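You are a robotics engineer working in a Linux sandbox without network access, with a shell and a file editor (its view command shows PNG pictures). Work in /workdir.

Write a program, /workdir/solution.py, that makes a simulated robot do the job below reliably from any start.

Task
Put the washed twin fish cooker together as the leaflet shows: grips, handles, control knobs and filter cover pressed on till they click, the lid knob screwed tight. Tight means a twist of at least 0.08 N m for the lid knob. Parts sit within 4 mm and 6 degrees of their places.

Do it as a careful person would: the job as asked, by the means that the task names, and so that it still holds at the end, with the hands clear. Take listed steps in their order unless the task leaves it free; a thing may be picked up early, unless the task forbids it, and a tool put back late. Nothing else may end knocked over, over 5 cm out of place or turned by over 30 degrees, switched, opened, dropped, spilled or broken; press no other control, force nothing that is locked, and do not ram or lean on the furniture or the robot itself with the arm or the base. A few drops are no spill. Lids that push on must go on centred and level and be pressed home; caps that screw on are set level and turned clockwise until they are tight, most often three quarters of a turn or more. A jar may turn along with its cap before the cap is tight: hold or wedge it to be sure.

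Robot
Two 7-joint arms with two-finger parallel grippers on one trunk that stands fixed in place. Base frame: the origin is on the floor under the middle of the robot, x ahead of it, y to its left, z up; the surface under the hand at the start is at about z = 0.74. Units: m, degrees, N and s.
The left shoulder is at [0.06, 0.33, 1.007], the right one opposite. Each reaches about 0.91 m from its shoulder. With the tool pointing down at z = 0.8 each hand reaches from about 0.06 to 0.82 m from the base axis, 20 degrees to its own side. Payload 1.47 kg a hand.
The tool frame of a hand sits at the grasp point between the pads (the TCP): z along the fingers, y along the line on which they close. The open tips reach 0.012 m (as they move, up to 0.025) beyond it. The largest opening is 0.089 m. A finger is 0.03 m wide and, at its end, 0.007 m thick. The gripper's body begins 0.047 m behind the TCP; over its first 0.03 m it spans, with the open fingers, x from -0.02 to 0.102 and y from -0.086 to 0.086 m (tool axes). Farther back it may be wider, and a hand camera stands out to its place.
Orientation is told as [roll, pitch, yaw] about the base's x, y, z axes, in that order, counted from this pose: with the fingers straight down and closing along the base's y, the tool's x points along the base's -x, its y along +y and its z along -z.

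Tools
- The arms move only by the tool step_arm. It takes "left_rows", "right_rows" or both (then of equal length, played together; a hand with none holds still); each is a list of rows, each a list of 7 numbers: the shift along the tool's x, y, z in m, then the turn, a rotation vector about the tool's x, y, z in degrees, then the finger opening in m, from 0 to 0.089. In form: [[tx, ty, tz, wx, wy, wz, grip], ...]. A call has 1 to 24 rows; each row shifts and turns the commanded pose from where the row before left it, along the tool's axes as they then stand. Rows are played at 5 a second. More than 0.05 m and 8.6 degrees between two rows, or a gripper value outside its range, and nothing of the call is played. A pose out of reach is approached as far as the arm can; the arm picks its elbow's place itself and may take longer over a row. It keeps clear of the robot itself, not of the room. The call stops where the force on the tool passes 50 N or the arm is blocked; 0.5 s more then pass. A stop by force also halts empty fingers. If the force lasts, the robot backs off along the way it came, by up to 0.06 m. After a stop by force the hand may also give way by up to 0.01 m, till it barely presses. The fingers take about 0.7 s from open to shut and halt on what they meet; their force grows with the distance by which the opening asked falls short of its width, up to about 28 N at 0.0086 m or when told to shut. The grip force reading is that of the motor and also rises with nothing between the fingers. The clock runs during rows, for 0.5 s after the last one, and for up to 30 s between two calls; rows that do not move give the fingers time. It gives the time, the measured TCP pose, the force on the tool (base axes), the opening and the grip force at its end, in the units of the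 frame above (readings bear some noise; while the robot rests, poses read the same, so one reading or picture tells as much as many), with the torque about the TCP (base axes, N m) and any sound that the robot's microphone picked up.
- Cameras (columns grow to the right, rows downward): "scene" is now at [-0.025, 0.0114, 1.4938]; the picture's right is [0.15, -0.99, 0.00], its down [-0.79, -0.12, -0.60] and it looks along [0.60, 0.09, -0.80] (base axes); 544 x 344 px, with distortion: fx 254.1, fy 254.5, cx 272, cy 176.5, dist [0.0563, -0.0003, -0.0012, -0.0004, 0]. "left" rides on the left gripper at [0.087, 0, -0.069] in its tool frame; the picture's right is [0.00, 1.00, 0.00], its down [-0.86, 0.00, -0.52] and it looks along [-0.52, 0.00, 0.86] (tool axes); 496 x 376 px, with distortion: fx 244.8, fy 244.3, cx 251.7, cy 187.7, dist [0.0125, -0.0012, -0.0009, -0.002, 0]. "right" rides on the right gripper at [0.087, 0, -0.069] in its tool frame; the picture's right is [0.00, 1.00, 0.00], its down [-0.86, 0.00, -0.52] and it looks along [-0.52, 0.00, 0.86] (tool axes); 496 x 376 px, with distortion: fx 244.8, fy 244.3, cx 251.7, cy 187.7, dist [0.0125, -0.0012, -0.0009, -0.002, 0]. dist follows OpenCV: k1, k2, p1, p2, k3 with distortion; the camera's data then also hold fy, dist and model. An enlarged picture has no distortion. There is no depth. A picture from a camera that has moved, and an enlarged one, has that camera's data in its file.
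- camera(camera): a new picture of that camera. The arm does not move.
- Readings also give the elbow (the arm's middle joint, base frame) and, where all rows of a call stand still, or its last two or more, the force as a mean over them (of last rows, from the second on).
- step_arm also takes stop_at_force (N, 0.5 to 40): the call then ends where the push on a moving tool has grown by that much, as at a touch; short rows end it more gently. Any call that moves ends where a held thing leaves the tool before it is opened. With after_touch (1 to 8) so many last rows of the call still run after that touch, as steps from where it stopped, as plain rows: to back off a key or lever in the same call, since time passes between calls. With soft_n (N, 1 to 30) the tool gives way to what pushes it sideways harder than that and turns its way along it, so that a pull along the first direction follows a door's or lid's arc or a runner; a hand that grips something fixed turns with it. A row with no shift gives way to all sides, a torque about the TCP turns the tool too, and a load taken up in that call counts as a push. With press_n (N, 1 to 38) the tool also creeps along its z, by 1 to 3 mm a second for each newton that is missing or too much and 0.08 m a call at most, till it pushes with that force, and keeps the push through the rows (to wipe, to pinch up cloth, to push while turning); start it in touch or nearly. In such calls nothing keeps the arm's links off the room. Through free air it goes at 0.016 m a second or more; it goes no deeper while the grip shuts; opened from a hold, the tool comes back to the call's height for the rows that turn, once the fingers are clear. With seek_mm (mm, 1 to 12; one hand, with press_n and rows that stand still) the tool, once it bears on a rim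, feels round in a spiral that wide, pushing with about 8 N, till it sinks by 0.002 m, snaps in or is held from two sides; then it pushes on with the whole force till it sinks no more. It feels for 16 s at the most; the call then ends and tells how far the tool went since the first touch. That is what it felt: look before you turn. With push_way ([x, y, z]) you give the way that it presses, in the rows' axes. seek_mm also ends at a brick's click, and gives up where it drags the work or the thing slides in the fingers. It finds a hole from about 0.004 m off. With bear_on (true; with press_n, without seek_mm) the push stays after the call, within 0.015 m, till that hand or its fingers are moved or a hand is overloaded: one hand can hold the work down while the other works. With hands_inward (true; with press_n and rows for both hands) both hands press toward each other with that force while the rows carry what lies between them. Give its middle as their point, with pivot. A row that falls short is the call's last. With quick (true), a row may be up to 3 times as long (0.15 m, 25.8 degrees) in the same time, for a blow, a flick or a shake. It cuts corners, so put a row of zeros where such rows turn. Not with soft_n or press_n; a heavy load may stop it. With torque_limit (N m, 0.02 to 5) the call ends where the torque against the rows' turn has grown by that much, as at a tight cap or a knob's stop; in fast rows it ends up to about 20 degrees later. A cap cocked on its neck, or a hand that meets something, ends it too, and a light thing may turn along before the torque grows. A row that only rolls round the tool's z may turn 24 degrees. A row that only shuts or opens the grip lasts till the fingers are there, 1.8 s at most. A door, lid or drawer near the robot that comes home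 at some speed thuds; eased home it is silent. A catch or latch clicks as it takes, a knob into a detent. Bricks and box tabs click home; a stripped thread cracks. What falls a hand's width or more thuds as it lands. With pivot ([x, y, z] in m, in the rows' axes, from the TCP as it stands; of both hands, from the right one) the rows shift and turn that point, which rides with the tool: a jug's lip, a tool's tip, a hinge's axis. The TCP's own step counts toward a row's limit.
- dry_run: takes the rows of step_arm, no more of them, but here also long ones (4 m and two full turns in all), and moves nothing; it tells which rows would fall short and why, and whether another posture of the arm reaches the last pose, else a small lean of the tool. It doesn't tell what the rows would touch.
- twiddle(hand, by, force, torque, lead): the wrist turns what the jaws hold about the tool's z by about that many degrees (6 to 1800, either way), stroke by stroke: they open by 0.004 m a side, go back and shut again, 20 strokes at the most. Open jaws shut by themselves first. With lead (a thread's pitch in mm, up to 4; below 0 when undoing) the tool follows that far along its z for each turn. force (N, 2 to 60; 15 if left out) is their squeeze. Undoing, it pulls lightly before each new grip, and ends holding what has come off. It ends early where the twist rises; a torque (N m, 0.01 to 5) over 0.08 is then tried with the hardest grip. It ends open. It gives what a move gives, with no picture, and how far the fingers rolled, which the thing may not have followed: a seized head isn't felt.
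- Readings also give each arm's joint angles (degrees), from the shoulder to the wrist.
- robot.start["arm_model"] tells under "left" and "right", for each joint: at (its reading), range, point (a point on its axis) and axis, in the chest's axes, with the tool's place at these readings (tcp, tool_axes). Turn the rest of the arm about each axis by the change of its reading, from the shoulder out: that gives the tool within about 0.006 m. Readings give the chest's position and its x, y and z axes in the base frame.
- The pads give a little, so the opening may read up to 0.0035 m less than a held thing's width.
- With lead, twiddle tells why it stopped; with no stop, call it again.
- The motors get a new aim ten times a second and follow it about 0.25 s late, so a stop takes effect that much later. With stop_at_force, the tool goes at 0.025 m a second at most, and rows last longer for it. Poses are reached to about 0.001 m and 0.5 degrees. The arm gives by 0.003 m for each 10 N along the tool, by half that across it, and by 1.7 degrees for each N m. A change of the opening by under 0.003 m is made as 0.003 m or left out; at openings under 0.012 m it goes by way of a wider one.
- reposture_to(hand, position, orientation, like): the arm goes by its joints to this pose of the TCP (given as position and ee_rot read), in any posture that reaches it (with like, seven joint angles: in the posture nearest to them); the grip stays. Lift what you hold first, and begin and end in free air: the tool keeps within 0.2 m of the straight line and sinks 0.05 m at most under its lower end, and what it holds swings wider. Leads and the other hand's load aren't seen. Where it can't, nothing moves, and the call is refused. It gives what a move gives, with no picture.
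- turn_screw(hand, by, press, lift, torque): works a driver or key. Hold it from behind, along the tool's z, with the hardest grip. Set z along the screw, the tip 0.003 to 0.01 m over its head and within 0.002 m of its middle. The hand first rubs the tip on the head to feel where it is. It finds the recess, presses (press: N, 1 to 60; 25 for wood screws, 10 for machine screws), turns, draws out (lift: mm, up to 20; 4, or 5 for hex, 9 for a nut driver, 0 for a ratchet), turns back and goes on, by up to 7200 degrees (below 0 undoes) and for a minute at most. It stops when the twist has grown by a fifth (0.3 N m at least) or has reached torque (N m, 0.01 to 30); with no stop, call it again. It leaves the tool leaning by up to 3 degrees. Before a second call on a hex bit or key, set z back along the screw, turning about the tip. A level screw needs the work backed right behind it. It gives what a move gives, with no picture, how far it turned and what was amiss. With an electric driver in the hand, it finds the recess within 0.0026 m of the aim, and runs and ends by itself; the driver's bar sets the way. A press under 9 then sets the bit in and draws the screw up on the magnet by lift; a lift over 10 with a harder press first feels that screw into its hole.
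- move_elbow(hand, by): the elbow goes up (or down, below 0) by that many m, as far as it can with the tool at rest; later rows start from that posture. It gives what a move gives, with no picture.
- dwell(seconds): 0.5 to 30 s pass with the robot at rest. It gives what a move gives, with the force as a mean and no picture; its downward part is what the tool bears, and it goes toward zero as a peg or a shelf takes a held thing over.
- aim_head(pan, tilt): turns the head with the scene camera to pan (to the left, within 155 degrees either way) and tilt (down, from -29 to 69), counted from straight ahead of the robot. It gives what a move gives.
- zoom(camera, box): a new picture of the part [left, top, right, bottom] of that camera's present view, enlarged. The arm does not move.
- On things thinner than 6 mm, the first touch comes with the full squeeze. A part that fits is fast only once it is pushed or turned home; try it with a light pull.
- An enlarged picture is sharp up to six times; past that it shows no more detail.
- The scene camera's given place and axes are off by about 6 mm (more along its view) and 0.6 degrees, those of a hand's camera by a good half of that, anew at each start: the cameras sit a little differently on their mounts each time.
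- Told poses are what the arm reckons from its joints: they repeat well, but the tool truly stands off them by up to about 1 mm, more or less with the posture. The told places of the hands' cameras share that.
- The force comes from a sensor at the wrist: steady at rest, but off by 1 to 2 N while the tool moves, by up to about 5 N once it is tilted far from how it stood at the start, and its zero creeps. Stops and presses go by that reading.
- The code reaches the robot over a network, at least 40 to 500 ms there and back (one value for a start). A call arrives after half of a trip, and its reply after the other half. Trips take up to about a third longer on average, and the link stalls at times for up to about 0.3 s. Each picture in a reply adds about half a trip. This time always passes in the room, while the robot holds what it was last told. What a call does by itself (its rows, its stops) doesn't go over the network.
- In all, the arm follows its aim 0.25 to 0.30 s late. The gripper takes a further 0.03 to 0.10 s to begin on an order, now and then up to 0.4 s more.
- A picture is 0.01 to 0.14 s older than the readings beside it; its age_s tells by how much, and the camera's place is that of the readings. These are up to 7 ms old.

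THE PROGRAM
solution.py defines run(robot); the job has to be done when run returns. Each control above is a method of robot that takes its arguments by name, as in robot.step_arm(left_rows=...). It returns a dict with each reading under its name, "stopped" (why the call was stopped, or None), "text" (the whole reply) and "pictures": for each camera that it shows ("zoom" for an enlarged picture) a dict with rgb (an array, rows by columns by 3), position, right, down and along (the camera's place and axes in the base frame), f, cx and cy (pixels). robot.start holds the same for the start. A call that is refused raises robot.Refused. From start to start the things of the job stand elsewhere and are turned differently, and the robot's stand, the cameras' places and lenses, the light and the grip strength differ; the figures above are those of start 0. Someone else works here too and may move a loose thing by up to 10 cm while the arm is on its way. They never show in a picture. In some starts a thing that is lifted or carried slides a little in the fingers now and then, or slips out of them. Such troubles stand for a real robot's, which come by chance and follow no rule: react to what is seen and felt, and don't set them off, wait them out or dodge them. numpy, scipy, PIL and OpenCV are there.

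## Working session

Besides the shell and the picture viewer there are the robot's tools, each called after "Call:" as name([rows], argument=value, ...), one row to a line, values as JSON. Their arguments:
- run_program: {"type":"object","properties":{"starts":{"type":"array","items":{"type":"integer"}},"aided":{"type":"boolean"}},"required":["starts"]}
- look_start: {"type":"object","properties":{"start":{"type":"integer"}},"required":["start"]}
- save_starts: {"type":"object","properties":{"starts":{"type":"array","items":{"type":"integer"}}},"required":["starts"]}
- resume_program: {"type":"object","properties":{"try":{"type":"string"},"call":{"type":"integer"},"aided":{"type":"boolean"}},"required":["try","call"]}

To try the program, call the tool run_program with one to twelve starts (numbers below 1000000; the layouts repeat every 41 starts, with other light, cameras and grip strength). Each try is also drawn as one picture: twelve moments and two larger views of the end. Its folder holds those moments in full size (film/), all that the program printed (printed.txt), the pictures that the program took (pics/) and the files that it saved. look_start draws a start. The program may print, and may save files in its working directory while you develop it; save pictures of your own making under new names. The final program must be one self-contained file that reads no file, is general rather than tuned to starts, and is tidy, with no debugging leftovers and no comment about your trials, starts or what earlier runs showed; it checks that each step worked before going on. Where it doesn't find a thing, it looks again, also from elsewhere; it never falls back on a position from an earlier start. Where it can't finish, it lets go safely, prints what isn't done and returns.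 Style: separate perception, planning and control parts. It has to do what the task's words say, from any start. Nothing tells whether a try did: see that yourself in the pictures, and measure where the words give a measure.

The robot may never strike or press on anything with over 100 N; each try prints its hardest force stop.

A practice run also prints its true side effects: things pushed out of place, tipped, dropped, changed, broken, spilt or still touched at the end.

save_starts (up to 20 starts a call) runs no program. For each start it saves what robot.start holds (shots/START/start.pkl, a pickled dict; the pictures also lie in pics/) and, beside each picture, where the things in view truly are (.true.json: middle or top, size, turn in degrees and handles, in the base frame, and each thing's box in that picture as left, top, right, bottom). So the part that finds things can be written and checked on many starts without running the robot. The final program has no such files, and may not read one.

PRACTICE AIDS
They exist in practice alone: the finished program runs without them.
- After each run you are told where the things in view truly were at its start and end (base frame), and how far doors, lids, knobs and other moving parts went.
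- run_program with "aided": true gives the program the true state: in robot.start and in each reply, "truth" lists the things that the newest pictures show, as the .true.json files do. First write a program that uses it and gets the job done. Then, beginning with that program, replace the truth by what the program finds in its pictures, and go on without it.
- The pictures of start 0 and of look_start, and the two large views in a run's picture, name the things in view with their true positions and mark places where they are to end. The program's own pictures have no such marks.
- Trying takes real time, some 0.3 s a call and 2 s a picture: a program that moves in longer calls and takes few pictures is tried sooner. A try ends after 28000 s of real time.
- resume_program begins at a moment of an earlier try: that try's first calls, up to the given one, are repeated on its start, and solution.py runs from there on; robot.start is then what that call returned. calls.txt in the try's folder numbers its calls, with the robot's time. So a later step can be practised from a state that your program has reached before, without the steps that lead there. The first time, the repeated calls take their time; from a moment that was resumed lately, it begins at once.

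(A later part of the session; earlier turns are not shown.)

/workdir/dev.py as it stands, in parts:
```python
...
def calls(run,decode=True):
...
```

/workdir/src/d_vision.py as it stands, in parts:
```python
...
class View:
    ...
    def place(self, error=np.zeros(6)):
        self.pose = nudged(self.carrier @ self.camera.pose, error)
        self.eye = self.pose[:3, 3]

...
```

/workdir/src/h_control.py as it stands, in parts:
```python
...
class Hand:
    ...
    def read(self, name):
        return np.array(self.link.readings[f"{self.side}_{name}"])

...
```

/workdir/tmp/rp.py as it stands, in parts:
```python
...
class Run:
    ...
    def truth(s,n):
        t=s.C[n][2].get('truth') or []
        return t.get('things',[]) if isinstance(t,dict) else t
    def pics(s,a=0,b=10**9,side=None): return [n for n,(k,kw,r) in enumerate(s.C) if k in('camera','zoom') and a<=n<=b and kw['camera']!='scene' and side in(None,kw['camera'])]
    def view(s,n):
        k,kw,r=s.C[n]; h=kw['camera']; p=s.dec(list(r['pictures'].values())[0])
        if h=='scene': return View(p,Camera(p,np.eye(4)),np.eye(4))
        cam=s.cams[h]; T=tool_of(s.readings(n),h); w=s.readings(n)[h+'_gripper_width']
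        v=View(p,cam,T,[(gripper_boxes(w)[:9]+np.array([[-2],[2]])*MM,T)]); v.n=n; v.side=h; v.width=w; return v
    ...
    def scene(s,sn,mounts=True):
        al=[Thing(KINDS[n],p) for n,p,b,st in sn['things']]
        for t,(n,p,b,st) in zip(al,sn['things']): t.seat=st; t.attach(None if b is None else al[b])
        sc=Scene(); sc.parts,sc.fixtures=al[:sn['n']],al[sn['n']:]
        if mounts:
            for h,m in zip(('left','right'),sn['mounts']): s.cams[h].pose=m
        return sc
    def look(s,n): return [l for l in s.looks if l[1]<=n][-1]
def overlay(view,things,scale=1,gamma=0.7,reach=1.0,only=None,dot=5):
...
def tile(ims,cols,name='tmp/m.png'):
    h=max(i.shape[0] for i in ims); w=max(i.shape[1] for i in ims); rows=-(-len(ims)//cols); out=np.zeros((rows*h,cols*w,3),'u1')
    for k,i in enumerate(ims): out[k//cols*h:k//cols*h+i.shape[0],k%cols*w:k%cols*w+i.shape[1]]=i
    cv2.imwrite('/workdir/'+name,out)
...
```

```bash
cd /workdir && cat tmp/tr.py tmp/rp.py && cat devhooks.py | head -220
```

```text
"""tr.py RUN a b [pattern]: compact trace"""
import sys,re; sys.path.insert(0,'/workdir'); import dev
a,b=int(sys.argv[2]),int(sys.argv[3]); pat=sys.argv[4] if len(sys.argv)>4 else ''
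for l in open(dev.folder(sys.argv[1])+'/trace.txt'):
    m=re.match(r'\s*(\d+)\s+(\d+) (.*)',l)
    if not m:
        if b>5000: print(l.rstrip()[:160])
        continue
    n=int(m[1]); t=re.sub(r"'hardest press[^']*',? ?",'',m[3])
    if t.endswith('[]') and 'press' not in t and 'twiddle' not in t: continue
    if not a<=n<=b or not re.search(pat,t) or (not pat and ('sight' in t or "'press_n': 1}" in t and 'heard' not in t)): continue
    t=re.sub(r'stopped in row \d+ \(\w+ hand\): ','',t); t=re.sub(r'the force on the tool changed.*?("|$)','TOUCH',t).replace('the left tool went since the first touch','went').replace('step_arm','')
    t=re.sub(r'-0\.0\b','0',t); t=re.sub(r'(?<![\d.])0\.0\b','0',t); t=re.sub(r'-0(?![.\d])','0',t); t=re.sub(r'(?<!\d)0\.(\d)',r'.\1',t); t=re.sub(r' +',' ',t)
    print(n,t[:170])
"""replay helpers: views of a run by call number, snapshots, overlays"""
import sys,time,json,glob,pickle; sys.path.insert(0,'/workdir'); sys.path.insert(0,'/workdir/tmp')
import dev
exec(dev.source('h'))
KINDS={k.name:k for k in PARTS+[TABLE,WIDE_MAT,NARROW_MAT,LEAFLET,WALL,UNSEEN,STAND,FINISHED_LID]}
TN={'housing':'fish cooker housing','pot':'enamel oil pot','heater':'heater unit','guard':'element guard','basket':'small fry basket','lid':'fish cooker lid','finished lid':'fish cooker lid','red knob':'red heat knob','white knob':'white timer knob','handle':'basket handle'}
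def tool_of(st,h): return pose(st[h+'_position'],Rotation.from_euler('xyz',st[h+'_ee_rot'],degrees=True).as_matrix())@DOWN
def mmv(v,d=1): return '('+' '.join(f'{x/MM:.{d}f}' for x in v)+')'
def ps(p,d=0): return f"{mmv(p[:3,3],d)}y{yaw_of(p):.{d}f}t{tilt_of(p):.{d}f}"
def dv(a,b,frame=None):
    d=difference(a,b); R=np.eye(3) if frame is None else frame[:3,:3].T
    return mmv(R@d[:3])+'['+' '.join(f'{x:.1f}' for x in np.degrees(R@d[3:]))+']'
def start_truth(n):
    out=[]
    for f in sorted(glob.glob(f'/workdir/shots/{n%41}/pics/*.true.json')): out+=json.load(open(f))['things']
    return out
def terr(th,truth,num=False):
    c=[t for t in truth if t['name']==TN.get(th.kind.name,th.kind.name)]
    if not c: return None if num else ''
    b=th.boxes; m=apply(th.pose,(b[:,0].min(0)+b[:,1].max(0))/2)
    t=min(c,key=lambda t:np.linalg.norm(m-t['centre']))
    if num: return np.r_[(m-t['centre'])/MM,wrapped(yaw_of(th.pose)-t['yaw'],max(th.kind.period,1)),tilt_of(th.pose)-t['tilt']]
    return f"ERR{mmv(m-t['centre'],1)}y{wrapped(yaw_of(th.pose)-t['yaw'],max(th.kind.period,1)):.1f}t{tilt_of(th.pose):.0f}/{t['tilt']}"
class Run:
    def __init__(s,run,origin=None):
        s.dir=dev.folder(run); s.C=dev.calls(run,False); s.start=int(s.dir.split('start')[-1].split('_')[0])
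        st=(dev.calls(origin,False) if origin else s.C)[0][2]; P={k:s.dec(p) for k,p in st['pictures'].items()}
        s.cams={h:Camera(P[h],tool_of(st,h)) for h in('left','right')}; s.first=P; s.looks=[]
        for c in s.cams.values(): c.told=c.pose
        try:
            with open(s.dir+'/looks.pkl','rb') as f:
                while True: s.looks.append(pickle.load(f))
        except (EOFError,FileNotFoundError): pass
    def dec(s,p): return {**p,'rgb':cv2.imdecode(p['png'],1)}
    def readings(s,n):
        while 'left_position' not in s.C[n][2]: n-=1
        return s.C[n][2]
    def truth(s,n):
        t=s.C[n][2].get('truth') or []
        return t.get('things',[]) if isinstance(t,dict) else t
    def pics(s,a=0,b=10**9,side=None): return [n for n,(k,kw,r) in enumerate(s.C) if k in('camera','zoom') and a<=n<=b and kw['camera']!='scene' and side in(None,kw['camera'])]
    def view(s,n):
        k,kw,r=s.C[n]; h=kw['camera']; p=s.dec(list(r['pictures'].values())[0])
        if h=='scene': return View(p,Camera(p,np.eye(4)),np.eye(4))
        cam=s.cams[h]; T=tool_of(s.readings(n),h); w=s.readings(n)[h+'_gripper_width']
        v=View(p,cam,T,[(gripper_boxes(w)[:9]+np.array([[-2],[2]])*MM,T)]); v.n=n; v.side=h; v.width=w; return v
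    def state(s,k): return pickle.load(open(f'{s.dir}/state_{k}.pkl','rb'))
    def scene(s,sn,mounts=True):
        al=[Thing(KINDS[n],p) for n,p,b,st in sn['things']]
        for t,(n,p,b,st) in zip(al,sn['things']): t.seat=st; t.attach(None if b is None else al[b])
        sc=Scene(); sc.parts,sc.fixtures=al[:sn['n']],al[sn['n']:]
        if mounts:
            for h,m in zip(('left','right'),sn['mounts']): s.cams[h].pose=m
        return sc
    def look(s,n): return [l for l in s.looks if l[1]<=n][-1]
def overlay(view,things,scale=1,gamma=0.7,reach=1.0,only=None,dot=5):
    im=((view.rgb[...,::-1]/255.)**gamma*255).astype('u1')
    if scale!=1: im=cv2.resize(im,None,fx=scale,fy=scale,interpolation=cv2.INTER_CUBIC)
    im=np.ascontiguousarray(im)
    for t in only or things:
        e=Edges(t,view,things)
        if len(e.local)<1: continue
        pts,g,o,tr=e.measure(reach*MM)
        for p,k in zip(view.project(pts)[0],tr):
            q=(p+0.5)*scale-0.5; cv2.circle(im,(int(q[0]*8),int(q[1]*8)),dot,(0,255,0) if k>0.3 else (0,0,255),-1,cv2.LINE_AA,3)
    return im
def tile(ims,cols,name='tmp/m.png'):
    h=max(i.shape[0] for i in ims); w=max(i.shape[1] for i in ims); rows=-(-len(ims)//cols); out=np.zeros((rows*h,cols*w,3),'u1')
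    for k,i in enumerate(ims): out[k//cols*h:k//cols*h+i.shape[0],k%cols*w:k%cols*w+i.shape[1]]=i
    cv2.imwrite('/workdir/'+name,out)
def crop(view,things,thing,px=220,size=None,only=None,plain=False):
    p,d=view.project(thing.middle); r=max(12,(size or np.ptp(thing.corners,axis=0).max()*0.9)*view.f/d); k=px/(2*r)
    v=overlay(view,things,k,only=only or [thing],dot=6) if not plain else cv2.resize(((view.rgb[...,::-1]/255.)**0.7*255).astype('u1'),None,fx=k,fy=k,interpolation=cv2.INTER_CUBIC)
    v=cv2.copyMakeBorder(v,px,px,px,px,0); c=((p+0.5)*k+px).astype(int).clip(px//2,np.array(v.shape[1::-1])-px//2-1)
    return v[c[1]-px//2:c[1]+px//2,c[0]-px//2:c[0]+px//2].copy()
def survey_views(R):
    end=[int(l.split()[0]) for l in open(R.dir+'/trace.txt') if 'mount left' in l][0]
    return [R.view(n) for n in R.pics(0,end)]
def first_state(R): return R.state(0 if glob.glob(R.dir+'/state_0.pkl') else 'end')
class FakeLink:
    def __init__(s,R): s.readings={**R.C[0][2],'pictures':R.first}
def crew_at(R,n,sn=None):
    """hands, scene and planner as they were after call n"""
    L=FakeLink(R); H=[Hand(L,'left',(0,15,-15),(0.41,0.29,0.15),20),Hand(L,'right',*RIGHT)]
    L.readings=R.readings(n); sn=sn or R.look(n)[3]; S=R.scene(sn)
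    for h,m in zip(H,sn['mounts']): h.camera.pose=m
    return H,S,Planner(S,H)
RIGHT=((30,44,17),(0.44,0.09,0.55),90)
import sys,time,pickle,traceback; sys.path.insert(0,'/workdir')
import dev
KINDS={k.name:k for k in PARTS+[TABLE,WIDE_MAT,NARROW_MAT,LEAFLET,WALL,UNSEEN,STAND,FINISHED_LID]}
TN={'housing':'fish cooker housing','pot':'enamel oil pot','heater':'heater unit','guard':'element guard','basket':'small fry basket','lid':'fish cooker lid','finished lid':'fish cooker lid','red knob':'red heat knob','white knob':'white timer knob','handle':'basket handle'}
class D: rec=None; crew=None; fitter=None; log=None; looks=None; truth=[]; t0=time.time()
def T(*a):
    D.log.write(f"{D.rec._n-1:4d} {D.crew.link.readings.get('clock',0) if D.crew else 0:5.0f} "+' '.join(str(x) for x in a)+'\n'); D.log.flush()
def mmv(v,d=1): return '('+' '.join(f'{x/MM:.{d}f}' for x in v)+')'
def ps(p): return f"{mmv(p[:3,3],0)}y{yaw_of(p):.0f}t{tilt_of(p):.0f}"
def dv(a,b,frame=None):
    d=difference(a,b); R=np.eye(3) if frame is None else frame[:3,:3].T
    return mmv(R@d[:3])+'['+' '.join(f'{x:.1f}' for x in np.degrees(R@d[3:]))+']'
def terr(th):
    c=[t for t in D.truth if t['name']==TN.get(th.kind.name,th.kind.name)]
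    if not c: return ''
    b=th.boxes; m=apply(th.pose,(b[:,0].min(0)+b[:,1].max(0))/2)
    t=min(c,key=lambda t:np.linalg.norm(m-t['centre']))
    return f"ERR{mmv(m-t['centre'],0)}y{wrapped(yaw_of(th.pose)-t['yaw'],max(th.kind.period,1)):.0f}t{tilt_of(th.pose):.0f}/{t['tilt']}"
def snap():
    c=D.crew; al=c.scene.parts+c.scene.fixtures
    return dict(things=[(t.kind.name,t.pose,al.index(t.base) if isinstance(t.base,Thing) else None,t.seat) for t in al],n=len(c.scene.parts),
        mounts=[h.camera.pose for h in (c.left,c.right)],told=D.told,open=[h.opening for h in (c.left,c.right)],mounted=[al.index(t) for t in D.fitter.mounted] if D.fitter else [],clicked=[al.index(t) for t in D.fitter.clicked_on] if D.fitter else [])
def keep(tag,views): pickle.dump((tag,D.rec._n-1,[(getattr(v,'n',0),getattr(v,'side','scene'),getattr(v,'width',0)) for v in views],snap()),D.looks); D.looks.flush()
def hook(cls,name):
    def deco(f):
        old=getattr(cls,name); setattr(cls,name,lambda self,*a,**k:f(old,self,*a,**k))
    return deco
@hook(Link,'picture')
def _(old,self,*a):
    p=old(self,*a); t=D.rec.last.get('truth') or []; D.truth=t.get('things',[]) if isinstance(t,dict) else t; return p
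@hook(Link,'call')
def _(old,self,tool,**k):
    if len(D.setbacks)>int(OPTS.get('cap',9)) or time.time()-D.t0>int(OPTS.get('secs',3000)): raise KeyError('dev cap')
    r=old(self,tool,**k)
    ex=[l[:150] for l in r['text'].split('\n') if not l.startswith(('left_','right_','chest','head','clock','stops so','left joints','right joints','hardest press'))]
    h=D.crew.right if 'right_rows' in k or k.get('hand')=='right' else D.crew.left
    o={a:b for a,b in k.items() if a in('press_n','seek_mm','by')}
    if ex or o: T('   >',tool,o or '',mmv(h.pose[:3,3]),'F',h.read('wrist_force').tolist(),'w',round(h.width/MM,1),ex)
    return r
@hook(Hand,'look')
def _(old,self,*a):
    v=old(self,*a); v.n=D.rec._n-1; v.side=self.side; v.width=self.width; return v
@hook(Scene,'measure')
def _(old,self,thing,views,*a):
    b=thing.pose; s=old(self,thing,views,*a); T('  measure',thing.kind.name,f'{s:.2f}',ps(thing.pose),dv(thing.pose,b),terr(thing)); keep('measure '+thing.kind.name,views); return s
@hook(Scene,'sight')
def _(old,self,kind,*a,**k):
    t=time.time(); r=old(self,kind,*a,**k); T('  sight',kind.name,f'{r[1]:.2f}',r[0] and ps(r[0].pose),f'{time.time()-t:.1f}s'); return r
@hook(Scene,'refind')
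def _(old,self,thing,views,radius,fallen=False):
    t=time.time()
    if fallen: keep(f'prehunt {radius} '+thing.kind.name,views)
    r=old(self,thing,views,radius,fallen)
    if fallen: T('  HUNT',radius,thing.kind.name,f'{r:.2f}',ps(thing.pose),terr(thing),f'{time.time()-t:.0f}s'); keep('hunt '+thing.kind.name,views)
    return r
@hook(Scene,'sits')
def _(old,self,t,*a):
    b=t.pose; r=old(self,t,*a); T('  sits',r,f'{D.share:.2f}',dv(t.pose,b)); return r
@hook(Router,'skimming')
def _(old,self,j,a,b):
    t=time.time(); r=old(self,j,a,b)
    if np.linalg.norm((a-b)[:2,3])>0.06: T('  skim',r and f"len {np.linalg.norm(np.diff(r[1].tools[:,:2,3],axis=0),axis=1).sum():.2f}/{np.linalg.norm((a-b)[:2,3]):.2f}",f'{time.time()-t:.1f}s')
    return r
_fb=fit_best
def fit_best(*a):
    D.share=_fb(*a); return D.share
@hook(Fitter,'shift')
def _(old,self,part,thing,*a):
    T(' SHIFT',part.kind.name,'by',thing.kind.name,dv(thing.pose,thing.due)); return old(self,part,thing,*a)
@hook(Scene,'survey_table')
def _(old,self,views):
    old(self,views); T(' table',f'{D.share:.2f}',ps(self.all(TABLE)[0].pose))
@hook(Scene,'gauge')
def _(old,self,t,views,*a):
    b=t.pose; s=old(self,t,views,*a); par=t.base if isinstance(t.base,Thing) else self.all(HOUSING)[0]
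    T('  near' if a else '  gauge',f"{t.kind.name} {D.share:.2f} {dv(t.pose,b)}{terr(t)}",*(['due',dv(t.pose,t.due,par.pose)] if t.seat is not None else [])); keep('gauge '+t.kind.name,views); return s
@hook(Scene,'gauge_load')
def _(old,self,hand,views):
    t=hand.load; b=t.pose; r=old(self,hand,views); T('  load',f'{r:.2f}',dv(t.pose,b,hand.pose),terr(t)); keep('load '+t.kind.name,views); return r
@hook(Planner,'transfer')
def _(old,self,thing,*a):
    t=time.time(); p=('nudge' in OPTS and thing.kind not in BULKY and getattr(D,'rng',None) and D.rng.random()<float(OPTS['nudge']) and self.nudging(thing)) or old(self,thing,*a)
    if isinstance(p,Nudge): T(' plan NUDGE',p.hand.side,ps(p.start),ps(p.end),f'{time.time()-t:.1f}s'); return p
    u=thing.pose@p.grasp.hold
    T(' plan',p.hand.side,'FINAL' if p.final else 'pass' if p.taken_by else 'stage','hold',ps(p.grasp.hold),'tilt',round(180-tilt_of(u)),f'open {p.opening/MM:.0f}/{p.grasp.width/MM:.0f}','to',ps(p.place),f'{time.time()-t:.1f}s'); return p
@hook(Fitter,'lower')
def _(old,self,hand,thing,step,base,*a):
    r=old(self,hand,thing,step,base,*a); T('  landed',r,dv(thing.pose,base.pose@thing.seat,base.pose)); return r
@hook(Hand,'hold')
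def _(old,self,thing):
    old(self,thing)
    if thing: T('  gripped',f'{self.width/MM:.1f}',self.read('finger_force'),self.read('wrist_force').tolist())
@hook(Lookout,'calibrate')
def _(old,self,views):
    old(self,views)
    for h,t in zip(self.crew.planner.hands,D.told): T(' mount',h.side,dv(h.camera.pose,t))
@hook(Fitter,'mount')
def _(old,self,step):
    k=17 if step is LID_BACK_ON else len(self.mounted); D.fitter=self
    if k>=int(OPTS.get('upto',99)): raise KeyError('dev stop')
    T('STEP',k,step.part.name,f'real {time.time()-D.t0:.0f}s'); pickle.dump(snap(),open(f'state_{k}.pkl','wb')); old(self,step)
def _init(self,*a):
    Exception.__init__(self,*a); T('SETBACK',str(a[0])[:200]); D.setbacks.append(f'{len(D.fitter.mounted) if D.fitter else -1}:{str(a[0])[:50]}')
Setback.__init__=_init
@hook(Crew,'__init__')
def _(old,self,robot):
    if 'resume' in OPTS:
        now=robot.start; robot.start=dev.calls(OPTS.get('origin',OPTS['resume']))[0][2]
    old(self,robot); D.crew=self; D.told=[h.camera.pose for h in (self.left,self.right)]
    if 'resume' in OPTS:
        s=pickle.load(open(dev.folder(OPTS['resume'])+f"/state_{OPTS['step']}.pkl",'rb')); D.state=s
        self.link.readings=now if 'left_position' in now else robot.dwell(seconds=0.5)
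        al=[Thing(KINDS[n],p) for n,p,b,st in s['things']]
        for t,(n,p,b,st) in zip(al,s['things']): t.seat=st; t.attach(None if b is None else al[b])
        self.scene.parts,self.scene.fixtures=al[:s['n']],al[s['n']:]; D.mounted=[al[i] for i in s['mounted']]; D.clicked=[al[i] for i in s['clicked']]
        for h,m,o in zip((self.left,self.right),s['mounts'],s['open']): h.camera.pose=m; h.opening=o
if 'resume' in OPTS:
    Lookout.survey=lambda self:None
    @hook(Fitter,'__init__')
    def _(old,self,*a): old(self,*a); self.mounted=D.mounted; self.clicked_on=D.clicked
    @hook(Fitter,'mount')
    def _(old,self,step):
        if [s is step for s in STEPS].index(True)>=int(OPTS['step']): old(self,step)
def exp_flip(robot):
    crew=Crew(robot); lookout=Lookout(crew); F=Fitter(crew,lookout); D.fitter=F; lookout.survey(); S=crew.scene; P=crew.planner
    pickle.dump(snap(),open('state_0.pkl','wb'))
    n=int(os.getcwd().split('start')[-1]) if 'start' in os.getcwd() else int(abs(robot.start['left_position'][0])*1e4)
    groups=[(RED_KNOB,GRIP,COVER),(WHITE_KNOB,HANDLE,CUP),(COVER,HANDLE,GRIP)]
    def seat_of(step): return (S.all(HOUSING)[0].pose if step.base is HOUSING else seat_of([s for s in STEPS if s.part is step.base][0]))@pose(np.array(step.seat)*MM)
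    def flip(t): t.pose=t.pose@about(t.hull.mean(1)[0],turn((0,1,0),180))
    for kind in groups[n%3]:
        t=min(S.all(kind),key=lambda t:np.linalg.norm(t.middle-crew.left.arm.shoulder)); step=[s for s in STEPS if s.part is kind][0]; seat=seat_of(step)
        T('STEP',0,kind.name)
        try:
            lookout.look_round(t,.03); 
            if t.pose[2,2]<0: flip(t)
            for really_up in (True,False):
                flip(t)
                def check(hand,thing):
                    if really_up: flip(thing)
                    V=[hand.look(),hand.look(thing.corners)]; S.refind(thing,V,.12) if really_up else S.measure(thing,V)
                    if really_up: flip(thing)
                lookout.check_on=check
                for _ in range(4):
                    plan=P.transfer(t,step,seat,True)
                    if not F.take(plan,t): continue
                    passed=plan.taken_by
                    if passed: plan=F.pass_on(plan,t,step,seat)
                    F.put_down(plan,t)
                    if passed: break
                T('FLIPPED',kind.name,really_up); b=t.pose; lookout.look_round(t,.03)
                if t.pose[2,2]<0: flip(t)
        except Setback:
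            F.recover()
    for h in P.hands: crew.park(h)
import os
_run=globals()['exp_'+OPTS['exp']] if 'exp' in OPTS else run
def run(robot):
    D.rec=dev.Recorder(robot); D.log=open('trace.txt','w'); D.looks=open('looks.pkl','wb'); D.setbacks=[]; D.t0=time.time(); D.crew=D.fitter=None
    try: _run(D.rec)
    except Exception: T(traceback.format_exc()); print(traceback.format_exc()[-100:])
    T('END',f'real {time.time()-D.t0:.0f}s'); print(f'real {time.time()-D.t0:.0f}s',D.setbacks[:8])
    pickle.dump(snap(),open('state_end.pkl','wb'))
@hook(Scene,'tell_twins')
def _(old,self,t,views):
    b=t.pose; old(self,t,views)
    if t.kind.mark: T('  twins',len(views),ps(b),'->',ps(t.pose),terr(t)); keep('twins '+t.kind.name,views)
if 'stress' in OPTS:
    D.count=None; D.rng=None
    @hook(Hand,'hold')
    def _(old,self,thing):
        old(self,thing); D.count=None
        if D.rng is None: D.rng=np.random.default_rng(int(abs(self.link.robot.start['left_position'][0])*1e4)+int(OPTS.get('seed',0)))
        if thing and thing.kind is not HEATER and D.rng.random()<float(OPTS.get('late',OPTS['stress']) if len(D.fitter.mounted)>9 else OPTS['stress']): D.count=int(D.rng.integers(6,34))
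    @hook(Hand,'play')
    def _(old,self,steps,**o):
        if D.count is None or not self.load or o or len(steps)<4: return old(self,steps,**o)
        if D.count>len(steps)-2: D.count-=len(steps)-2; return old(self,steps,**o)
        k=D.count; D.count=None; w=min(self.width+0.012,WIDEST)
        rows=[[*map(float,s),float(self.opening if i<k else w)] for i,s in enumerate(steps[:k+2])]
        T('STRESS',self.load.kind.name,ps(self.load.pose))
        self.link.call('step_arm',**{f'{self.side}_rows':rows}); old(self,[np.zeros(6)])
        raise Setback('stress: the held thing left the tool')
@hook(Fitter,'point')
def _(old,self,hand,knob,seat):
    b=hand.pose; old(self,hand,knob,seat); T('  point',dv(hand.pose,b),dv(knob.pose,seat),terr(knob))
@hook(Scene,'confirm')
def _(old,self,thing,views):
    b=thing.pose; s=old(self,thing,views); T('  confirm',thing.kind.name,f'{s:.2f}',ps(thing.pose),dv(thing.pose,b),terr(thing)); keep('confirm '+thing.kind.name,views); return s

@hook(Scene,'scan')
def _(old,self,t,views):
    b=t.pose; old(self,t,views); T('  scan',f"{len(views)} {D.share:.2f} {dv(t.pose,b)}{terr(t)}",'due',dv(t.pose,t.due,t.base.pose)); keep('scan guard',views)
@hook(Fitter,'lift_lid')
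def _(old,self):
    T('LIFT LID'); old(self); T('LIFTED')
if 'guard' in OPTS:
    MODE=int(os.getcwd().split('start')[-1].split('_')[0])%4 if 'start' in os.getcwd() else None
    @hook(Fitter,'mount')
    def _(old,self,step):
        D.mode=int(abs(self.crew.link.robot.start['left_position'][1])*1e4)%4 if MODE is None else MODE
        if step.part is GUARD and D.mode<3: T('MODE',D.mode); step=Step(GUARD,HOUSING,((0,-14,46),(3,-13.5,46),(-5,0,46))[D.mode],5)
        old(self,step)
        if step.part is COVER and D.mode<3: self.lookout.jolted=True
    @hook(Fitter,'right_guard')
    def _(old,self):
        g=self.scene.all(GUARD)[0]
        if (D.mode==2 or self.scene.all(FINISHED_LID)) and g.seat[1,3]!=-5*MM: g.offset=g.seat=pose(np.array((0,-5,46))*MM)
        old(self)
```

```bash
cd /workdir && python - <<'E'
import sys; sys.path.insert(0,'/workdir'); import dev
C=dev.calls('044_start209',False)
for a,b in ((578,587),(632,641),(728,738),(834,843)):
  for n in range(a,b):
    k,kw,r=C[n]
    if k=='step_arm':
        rows=kw.get('left_rows') or kw.get('right_rows')
        print(n,k,len(rows),{x:y for x,y in kw.items() if 'rows' not in x},r['left_position'],r['left_ee_rot'],r['left_wrist_force'],r['left_moment'],[l[:260] for l in r['text'].split('\n') if l.startswith(('stopped','hardest','heard'))])
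    else: print(n,k)
  print()
E
cat src/h_control.py
```

```text
578 step_arm 8 {'stop_at_force': 6} [0.3996, -0.1284, 0.7795] [0.3, 0.3, 90.2] [0.3, 0.0, 0.1] [0.02, 0.04, -0.01] []
579 step_arm 2 {'stop_at_force': 6} [0.4007, -0.1283, 0.7801] [-0.1, -0.3, 90.2] [0.1, 0.0, 0.3] [-0.01, 0.02, 0.0] []
580 step_arm 2 {'stop_at_force': 6} [0.3993, -0.1271, 0.78] [-0.2, 0.2, 89.7] [0.3, 0.0, 0.2] [0.0, 0.04, -0.01] []
581 step_arm 1 {} [0.4, -0.1269, 0.78] [0.1, 0.3, 89.8] [0.2, -0.3, 0.3] [-0.24, -0.09, -0.13] []
582 step_arm 2 {} [0.3993, -0.1271, 0.8003] [0.2, 0.0, 89.9] [0.4, -0.2, -3.1] [0.1, 0.05, -0.01] []
583 step_arm 23 {} [0.5069, 0.2425, 0.9931] [-0.2, 0.2, 74.9] [0.2, -0.3, -3.2] [0.12, 0.0, 0.0] []
584 camera
585 step_arm 2 {} [0.5066, 0.2423, 0.9952] [0.3, 0.5, 74.6] [0.3, -0.2, -3.3] [0.13, 0.02, -0.01] []
586 step_arm 12 {'stop_at_force': 6} [0.5068, 0.2412, 0.9492] [0.3, 0.5, 74.7] [-0.1, -0.3, -2.2] [0.1, 0.01, -0.01] ["stopped in row 7 (left hand): the force on the tool changed by as much as was asked; the commanded pose now lies on the row's line, as far along as the tool got"]

632 step_arm 2 {} [0.401, -0.128, 0.8248] [0.1, 0.3, 89.9] [0.4, 0.2, 0.3] [-0.02, 0.04, 0.0] []
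633 step_arm 8 {'stop_at_force': 6} [0.4004, -0.1282, 0.7791] [-0.3, 0.1, 89.9] [0.1, 0.1, 0.2] [-0.01, 0.0, 0.01] []
634 step_arm 2 {'stop_at_force': 6} [0.4009, -0.1277, 0.78] [0.1, -0.1, 89.9] [0.3, 0.0, 0.1] [0.0, 0.03, 0.0] []
635 step_arm 1 {} [0.401, -0.1277, 0.7802] [0.1, -0.1, 89.9] [0.3, 0.8, 0.3] [-0.27, 0.0, 0.05] []
636 step_arm 2 {} [0.4002, -0.1272, 0.8005] [0.2, -0.2, 89.9] [0.2, 0.1, -3.5] [0.07, 0.03, 0.0] []
637 step_arm 23 {} [0.5075, 0.2407, 0.994] [-0.1, -0.1, 75.1] [0.1, 0.3, -3.3] [0.03, 0.0, 0.0] []
638 camera
639 step_arm 2 {} [0.5076, 0.2406, 0.9949] [-0.1, -0.1, 75.1] [0.1, 0.3, -3.1] [0.03, -0.01, -0.01] []
640 step_arm 12 {'stop_at_force': 6} [0.5078, 0.2413, 0.9494] [0.4, 0.0, 75.6] [0.1, 0.0, -3.2] [0.09, -0.01, 0.0] ["stopped in row 7 (left hand): the force on the tool changed by as much as was asked; the commanded pose now lies on the row's line, as far along as the tool got"]

728 step_arm 8 {'stop_at_force': 6} [0.4119, -0.0846, 0.7797] [0.1, -0.1, 88.5] [0.1, -0.1, 0.5] [0.01, 0.0, -0.01] []
729 step_arm 1 {} [0.4119, -0.0843, 0.7798] [-0.1, 0.3, 88.4] [0.4, 0.1, 0.5] [-0.04, -0.08, 0.03] []
730 step_arm 10 {} [0.4124, -0.0845, 0.9403] [-0.1, 0.2, 88.4] [0.0, 0.1, -2.9] [0.05, 0.0, -0.01] []
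731 step_arm 17 {} [0.5066, 0.235, 0.9411] [-0.4, 0.6, 73.8] [0.5, -9.3, -1.7] [-0.14, -0.11, -0.59] []
732 camera
733 step_arm 2 {} [0.5075, 0.24, 0.9405] [0.0, 0.0, 75.0] [1.0, -11.2, -0.6] [-0.04, -0.14, -0.66] []
734 step_arm 2 {} [0.5078, 0.2402, 0.9403] [-0.3, 0.2, 74.9] [1.2, -12.4, -0.1] [-0.06, -0.2, -0.75] []
735 step_arm 2 {} [0.508, 0.2401, 0.94] [-0.3, 0.2, 74.9] [1.2, -12.7, 0.2] [-0.03, -0.21, -0.76] []
736 step_arm 7 {'stop_at_force': 6} [0.5086, 0.2405, 0.9236] [-0.3, 1.3, 75.3] [0.2, -1.3, -0.9] [-0.16, 0.04, -0.12] ["stopped in row 6 (left hand): the force on the tool changed by as much as was asked; the commanded pose now lies on the row's line, as far along as the tool got"]
737 step_arm 2 {} [0.5076, 0.2411, 0.9423] [-0.3, 0.8, 75.5] [0.1, 0.1, -3.0] [0.05, 0.0, 0.0] []

834 step_arm 8 {'stop_at_force': 6} [0.4126, -0.0853, 0.7799] [0.2, 0.1, 89.0] [0.1, 0.3, 0.5] [-0.06, 0.0, 0.02] []
835 step_arm 1 {} [0.4124, -0.0853, 0.7801] [0.1, 0.1, 88.9] [0.1, 0.5, 0.3] [0.05, -0.39, 0.11] []
836 step_arm 2 {} [0.4124, -0.0854, 0.7997] [0.2, 0.0, 89.0] [0.1, 0.2, -3.0] [0.02, -0.01, 0.02] []
837 step_arm 14 {} [0.5196, 0.0303, 0.9695] [0.0, 0.3, 89.3] [0.1, -0.1, -2.8] [0.08, -0.01, 0.02] []
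838 step_arm 14 {} [0.5222, 0.2993, 0.9903] [0.5, 0.0, 90.0] [0.2, -0.1, -2.7] [0.07, 0.0, 0.03] []
839 camera
840 step_arm 12 {'stop_at_force': 6} [0.5228, 0.2992, 0.9098] [-0.2, 0.1, 90.0] [0.0, 0.2, -3.1] [0.03, -0.02, 0.01] []
841 camera
842 step_arm 15 {'stop_at_force': 4} [0.5229, 0.2994, 0.8965] [-0.1, 0.2, 90.0] [0.1, 0.4, -2.5] [0.0, -0.04, 0.01] ["stopped in row 9 (left hand): the force on the tool changed by as much as was asked; the commanded pose now lies on the row's line, as far along as the tool got"]



# ======================================================================================
# Control: moving, feeling and looking with the hands
# ======================================================================================


@dataclass(frozen=True)
class Pace:
    """The longest shift and turn of one row."""
    shift: float
    turn: float


BRISK, STEADY, GENTLE, CREEP = Pace(0.04, 8.0), Pace(0.025, 6.0), Pace(0.01, 2.5), Pace(0.0025, 1.5)


class Link:
    """The robot, its newest readings and the clicks that it has heard."""

    def __init__(self, robot):
        self.robot, self.readings = robot, robot.start
        self.clicked = False

    def call(self, tool, **arguments):
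        """Makes a call. A part has clicked from when it snaps on till when it pops off."""
        self.readings = getattr(self.robot, tool)(**arguments)
        for sound in re.findall(r"\b(snap|click|pop)", self.readings["text"].partition("heard:")[2].partition("\n")[0]):
            self.clicked = sound != "pop"
        return self.readings

    def picture(self, camera, box=None):
        if box is None:
            return self.robot.camera(camera=camera)["pictures"][camera]
        return self.robot.zoom(camera=camera, box=box)["pictures"]["zoom"]


def roll_pitch_yaw(rotation):
    yaw = heading(rotation[:, 0])
    pitch = heading((np.hypot(*rotation[:2, 0]), -rotation[2, 0]))
    rest = turn((0, 1, 0), -pitch) @ turn(UP, -yaw) @ rotation
    return [float(heading(rest[1:, 1])), float(pitch), float(yaw)]


class Hand:
    """One arm with its gripper and camera. Its home is out of the other arm's way."""

    def __init__(self, link, side, swivels, home, lean):
        self.link, self.side = link, side
        self.arm = Arm(link.readings, side, swivels)
        self.home = self.arm.facing_out(self.arm.shoulder + home, lean)
        self.camera = Camera(link.readings["pictures"][side], self.pose)
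        self.opening, self.load, self.gripped = WIDEST, None, None

    def read(self, name):
        return np.array(self.link.readings[f"{self.side}_{name}"])

    @property
    def pose(self):
        return pose(self.read("position"), Rotation.from_euler("xyz", self.read("ee_rot"), degrees=True).as_matrix()) @ DOWN

    @property
    def joints(self):
        return self.read("joint angles")

    @property
    def width(self):
        return float(np.clip(self.read("gripper_width"), 0, WIDEST))

    @property
    def bodies(self):
        return self.arm.bodies(self.joints, self.width)

    @property
    def clamps(self):
        """Whether something keeps the fingers from closing as far as they are told."""
        return self.width > self.opening + 2 * MM

    def inward(self, point):
        """The level direction from a point to the shoulder."""
        return unit((self.arm.shoulder - point) * (1, 1, 0))

    def play(self, steps, **options):
        """Plays steps along the tool's axes. Tells whether a touch that was asked for has ended them."""
        rows = [[*map(float, step), float(self.opening)] for step in steps]
        stopped = self.link.call("step_arm", **{f"{self.side}_rows": rows}, **options)["stopped"]
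        if stopped and not (options and "force" in stopped or "seek_mm" in options):
            raise Setback(f"the {self.side} hand was {stopped}")
        return bool(stopped)

    def follow(self, path, pace, **options):
        """Moves through the poses, easing in and out. Tells whether it ended at a touch."""
        path = [self.pose, *path]
        steps = np.array([difference(b, a) for a, b in itertools.pairwise(path)])
        lengths = np.maximum(np.linalg.norm(steps[:, :3], axis=1) / pace.shift,
                             np.degrees(np.linalg.norm(steps[:, 3:], axis=1)) / pace.turn)
        marks = np.r_[0, np.cumsum(lengths + 1e-9)]
        for begin, end in itertools.pairwise(np.linspace(0, marks[-1], int(marks[-1] / 20) + 2)):
            count = int(np.ceil(end - begin))
            shares = np.r_[0.3, 0.7, np.ones(count - 2), 0.7, 0.3] if count > 2 else np.ones(count)
            places = np.interp(begin + (end - begin) * np.cumsum(shares) / shares.sum(), marks, np.arange(len(marks)))
            legs = np.minimum(places.astype(int), len(steps) - 1)
            poses = [self.pose] + [nudged(path[leg], steps[leg] * (place - leg)) for leg, place in zip(legs, places)]
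            moves = [difference(inverse(a) @ b, np.eye(4)) for a, b in itertools.pairwise(poses)]
            if self.play([np.r_[move[:3], np.degrees(move[3:])] for move in moves] + [np.zeros(6)], **options):
                return True
        return False

    def move(self, goal, pace=GENTLE, **options):
        """Goes straight to the pose and corrects what the readings show to be left. Tells whether it touched."""
        for _ in range(3):
            if alike(self.pose, goal, 0.9 * MM, 0.6):
                break
            if self.follow([goal], pace, **options):
                return True
        return False

    def swing(self, goal, posture):
        """Goes by the joints, in parts short enough for the tool to stay near the straight line."""
        halfway = (self.joints + posture) / 2
        middle, ends = self.arm.tools(halfway)[0], np.array([self.pose[:3, 3], goal[:3, 3]])
        divisible = np.abs(posture - self.joints).max() > 20
        if not divisible or (np.linalg.norm(middle[:3, 3] - ends.mean(0)) < 0.15 and middle[2, 3] > ends[:, 2].min() - 0.03):
            try:
                stopped = self.link.call("reposture_to", hand=self.side, position=goal[:3, 3].tolist(),
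                                         orientation=roll_pitch_yaw((goal @ DOWN)[:3, :3]), like=posture.tolist())["stopped"]
            except self.link.robot.Refused as refusal:
                if not divisible:
                    raise Setback(f"the {self.side} arm can't swing there: {refusal}") from refusal
            else:
                if stopped:
                    raise Setback(f"the {self.side} hand was {stopped}")
                return
        self.swing(middle, halfway)
        self.swing(goal, posture)

    def travel(self, legs):
        for leg in legs:
            if leg.swing:
                self.swing(leg.tools[-1], leg.joints[-1])
            elif not all(alike(self.pose, tool, MM, 1) for tool in leg.tools):
                self.follow(leg.tools, STEADY if self.load else BRISK)

    def grip(self, opening):
        self.opening = min(opening, WIDEST)
        if abs(self.width - self.opening) > 1.5 * MM:
            self.play([np.zeros(6)])

    def hold(self, thing):
        """Notes what the hand holds from now on and how it has gripped that, or that it holds nothing."""
        if self.load and self.load.base is self:
            self.load.attach(None)
        self.load = thing
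        if thing:
            thing.attach(self)
            self.gripped = thing.offset

    def back_off(self, distance):
        self.move(self.pose @ pose((0, 0, -distance)), STEADY)

    def press(self, force, lean=0.3, **options):
        """Pushes down with the force and eases off again. A lean toward the shoulder makes up for the arm's give."""
        way = unit(lean * self.inward(self.pose[:3, 3]) - UP) @ self.pose[:3, :3]
        self.play([np.zeros(6)] * 6, press_n=force, push_way=way.tolist(), **options)
        self.play([np.zeros(6)] * 6, press_n=1, push_way=way.tolist())

    def twiddle(self, angle, torque, lead):
        """Turns what the jaws hold. Tells by how much, and whether it has become tight."""
        text = self.link.call("twiddle", hand=self.side, by=angle, force=15, torque=torque, lead=lead)["text"]
        self.opening = self.width
        rolled = re.search(r"fingers rolled: (-?[\d.]+)", text)
        return float(rolled[1]) if rolled else 0.0, "rose to the torque" in text

    def look(self, points=None):
        """A new view, enlarged to the points if any are given."""
        picture = self.link.picture(self.side, None if points is None else self.camera.box_around(points, self.pose))
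        return View(picture, self.camera, self.pose, [(gripper_boxes(self.width)[:9] + np.array([[-2], [2]]) * MM, self.pose)])
```

```bash
cd /workdir && export OMP_NUM_THREADS=1 OPENBLAS_NUM_THREADS=1 && cat > tmp/a1.py <<'E'
exec(open('/workdir/tmp/rp.py').read())
R=Run('044_start209')
ims=[]
for n in (584,638,732,839):
    v=R.view(n); sn=R.look(n+1)[3]; S=R.scene(sn); v.place()
    ims.append(overlay(v,S.parts,1.3))
for n in R.pics(595,602)[:2]:
    v=R.view(n); sn=R.look(n+3)[3]; S=R.scene(sn); v.place()
    ims.append(overlay(v,S.parts,1.3))
tile(ims,3)
for n in (529,547,601,750,850):
    print(n,[(t['name'][-8:],t['centre'],t['yaw'],t['tilt']) for t in R.truth(R.pics(0,n)[-1])][:16])
E
python tmp/a1.py
```

```text
529 [(' housing', [0.513, 0.244, 0.802], -15.0, 0), (' oil pot', [0.501, 0.22, 0.818], -15.0, 0), ('ter unit', [0.514, 0.262, 0.841], -14.0, 0), ('nt guard', [0.501, 0.206, 0.816], 165.0, 0), ('y basket', [0.442, 0.205, 0.836], -15.0, 0), ('y basket', [0.544, 0.178, 0.836], -14.0, 0), ('drip cup', [0.656, 0.25, 0.824], 165.0, 0), ('oker lid', [0.486, -0.055, 0.763], 0.0, 0), ('e filter', [0.69, -0.13, 0.752], 0.0, 0), ('l filter', [0.69, -0.2, 0.752], 0.0, 0), ('eat knob', [0.498, 0.356, 0.909], -14.0, 0), ('mer knob', [0.572, 0.337, 0.909], -15.0, 0), ('t handle', [0.412, 0.095, 0.881], -15.0, 0), ('ide grip', [0.631, 0.164, 0.842], 165.0, 0), ('t handle', [0.517, 0.068, 0.881], -14.0, 0), ('ide grip', [0.36, 0.236, 0.842], 165.0, 0)]
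547 [(' housing', [0.513, 0.244, 0.802], -15.0, 0), (' oil pot', [0.501, 0.22, 0.818], -15.0, 0), ('ter unit', [0.514, 0.262, 0.841], -14.0, 0), ('nt guard', [0.501, 0.206, 0.816], 165.0, 0), ('y basket', [0.442, 0.205, 0.836], -15.0, 0), ('y basket', [0.543, 0.178, 0.836], -14.0, 0), ('drip cup', [0.656, 0.25, 0.824], 165.0, 0), ('oker lid', [0.486, -0.055, 0.763], 0.0, 0), ('e filter', [0.69, -0.13, 0.752], 0.0, 0), ('l filter', [0.69, -0.2, 0.752], 0.0, 0), ('eat knob', [0.498, 0.356, 0.909], -14.0, 0), ('mer knob', [0.572, 0.337, 0.909], -15.0, 0), ('t handle', [0.412, 0.095, 0.881], -15.0, 0), ('ide grip', [0.631, 0.164, 0.842], 165.0, 0), ('t handle', [0.515, 0.068, 0.881], -15.0, 0), ('ide grip', [0.36, 0.236, 0.842], 165.0, 0)]
601 [(' housing', [0.513, 0.244, 0.802], -15.0, 0), (' oil pot', [0.502, 0.22, 0.818], -15.0, 0), ('ter unit', [0.513, 0.264, 0.841], -15.0, 0), ('nt guard', [0.5, 0.207, 0.816], 165.0, 0), ('y basket', [0.442, 0.204, 0.836], -14.0, 0), ('y basket', [0.565, 0.277, 0.871], -11.0, 98), ('drip cup', [0.656, 0.25, 0.824], 165.0, 0), ('oker lid', [0.401, -0.149, 0.763], 0.0, 0), ('e filter', [0.69, -0.13, 0.752], 0.0, 0), ('l filter', [0.69, -0.2, 0.752], 0.0, 0), ('eat knob', [0.498, 0.357, 0.909], -14.0, 0), ('mer knob', [0.572, 0.338, 0.909], -15.0, 0), ('t handle', [0.414, 0.094, 0.881], -14.0, 0), ('ide grip', [0.631, 0.164, 0.842], 165.0, 0), ('t handle', [0.577, 0.336, 0.978], -11.0, 98), ('ide grip', [0.36, 0.236, 0.842], 165.0, 0)]
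750 [(' housing', [0.527, 0.304, 0.802], 0.0, 0), (' oil pot', [0.522, 0.277, 0.818], 0.0, 0), ('ter unit', [0.521, 0.324, 0.841], 0.0, 0), ('nt guard', [0.52, 0.266, 0.816], -180.0, 0), ('y basket', [0.469, 0.247, 0.836], 0.0, 0), ('y basket', [0.569, 0.339, 0.873], 4.0, 90), ('drip cup', [0.662, 0.346, 0.824], 180.0, 0), ('oker lid', [0.412, -0.107, 0.763], -1.0, 0), ('e filter', [0.69, -0.13, 0.752], 0.0, 0), ('l filter', [0.69, -0.2, 0.752], 0.0, 0), ('eat knob', [0.483, 0.411, 0.909], 0.0, 0), ('mer knob', [0.559, 0.41, 0.909], -1.0, 0), ('t handle', [0.469, 0.133, 0.881], 0.0, 0), ('ide grip', [0.661, 0.257, 0.842], -180.0, 0), ('t handle', [0.566, 0.384, 0.986], 4.0, 90), ('ide grip', [0.381, 0.258, 0.842], 180.0, 0)]
850 [(' housing', [0.527, 0.304, 0.802], 0.0, 0), (' oil pot', [0.522, 0.277, 0.818], 0.0, 0), ('ter unit', [0.521, 0.324, 0.841], 0.0, 0), ('nt guard', [0.52, 0.266, 0.816], -180.0, 0), ('y basket', [0.469, 0.247, 0.836], 0.0, 0), ('y basket', [0.58, 0.256, 0.836], 0.0, 0), ('drip cup', [0.662, 0.346, 0.824], 180.0, 0), ('oker lid', [0.523, 0.278, 0.878], 0.0, 1), ('e filter', [0.69, -0.13, 0.752], 0.0, 0), ('l filter', [0.69, -0.2, 0.752], 0.0, 0), ('eat knob', [0.483, 0.411, 0.909], 0.0, 0), ('mer knob', [0.559, 0.41, 0.909], -1.0, 0), ('t handle', [0.469, 0.133, 0.881], 0.0, 0), ('ide grip', [0.661, 0.257, 0.842], -180.0, 0), ('t handle', [0.58, 0.143, 0.881], 0.0, 0), ('ide grip', [0.381, 0.258, 0.842], 180.0, 0)]
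```

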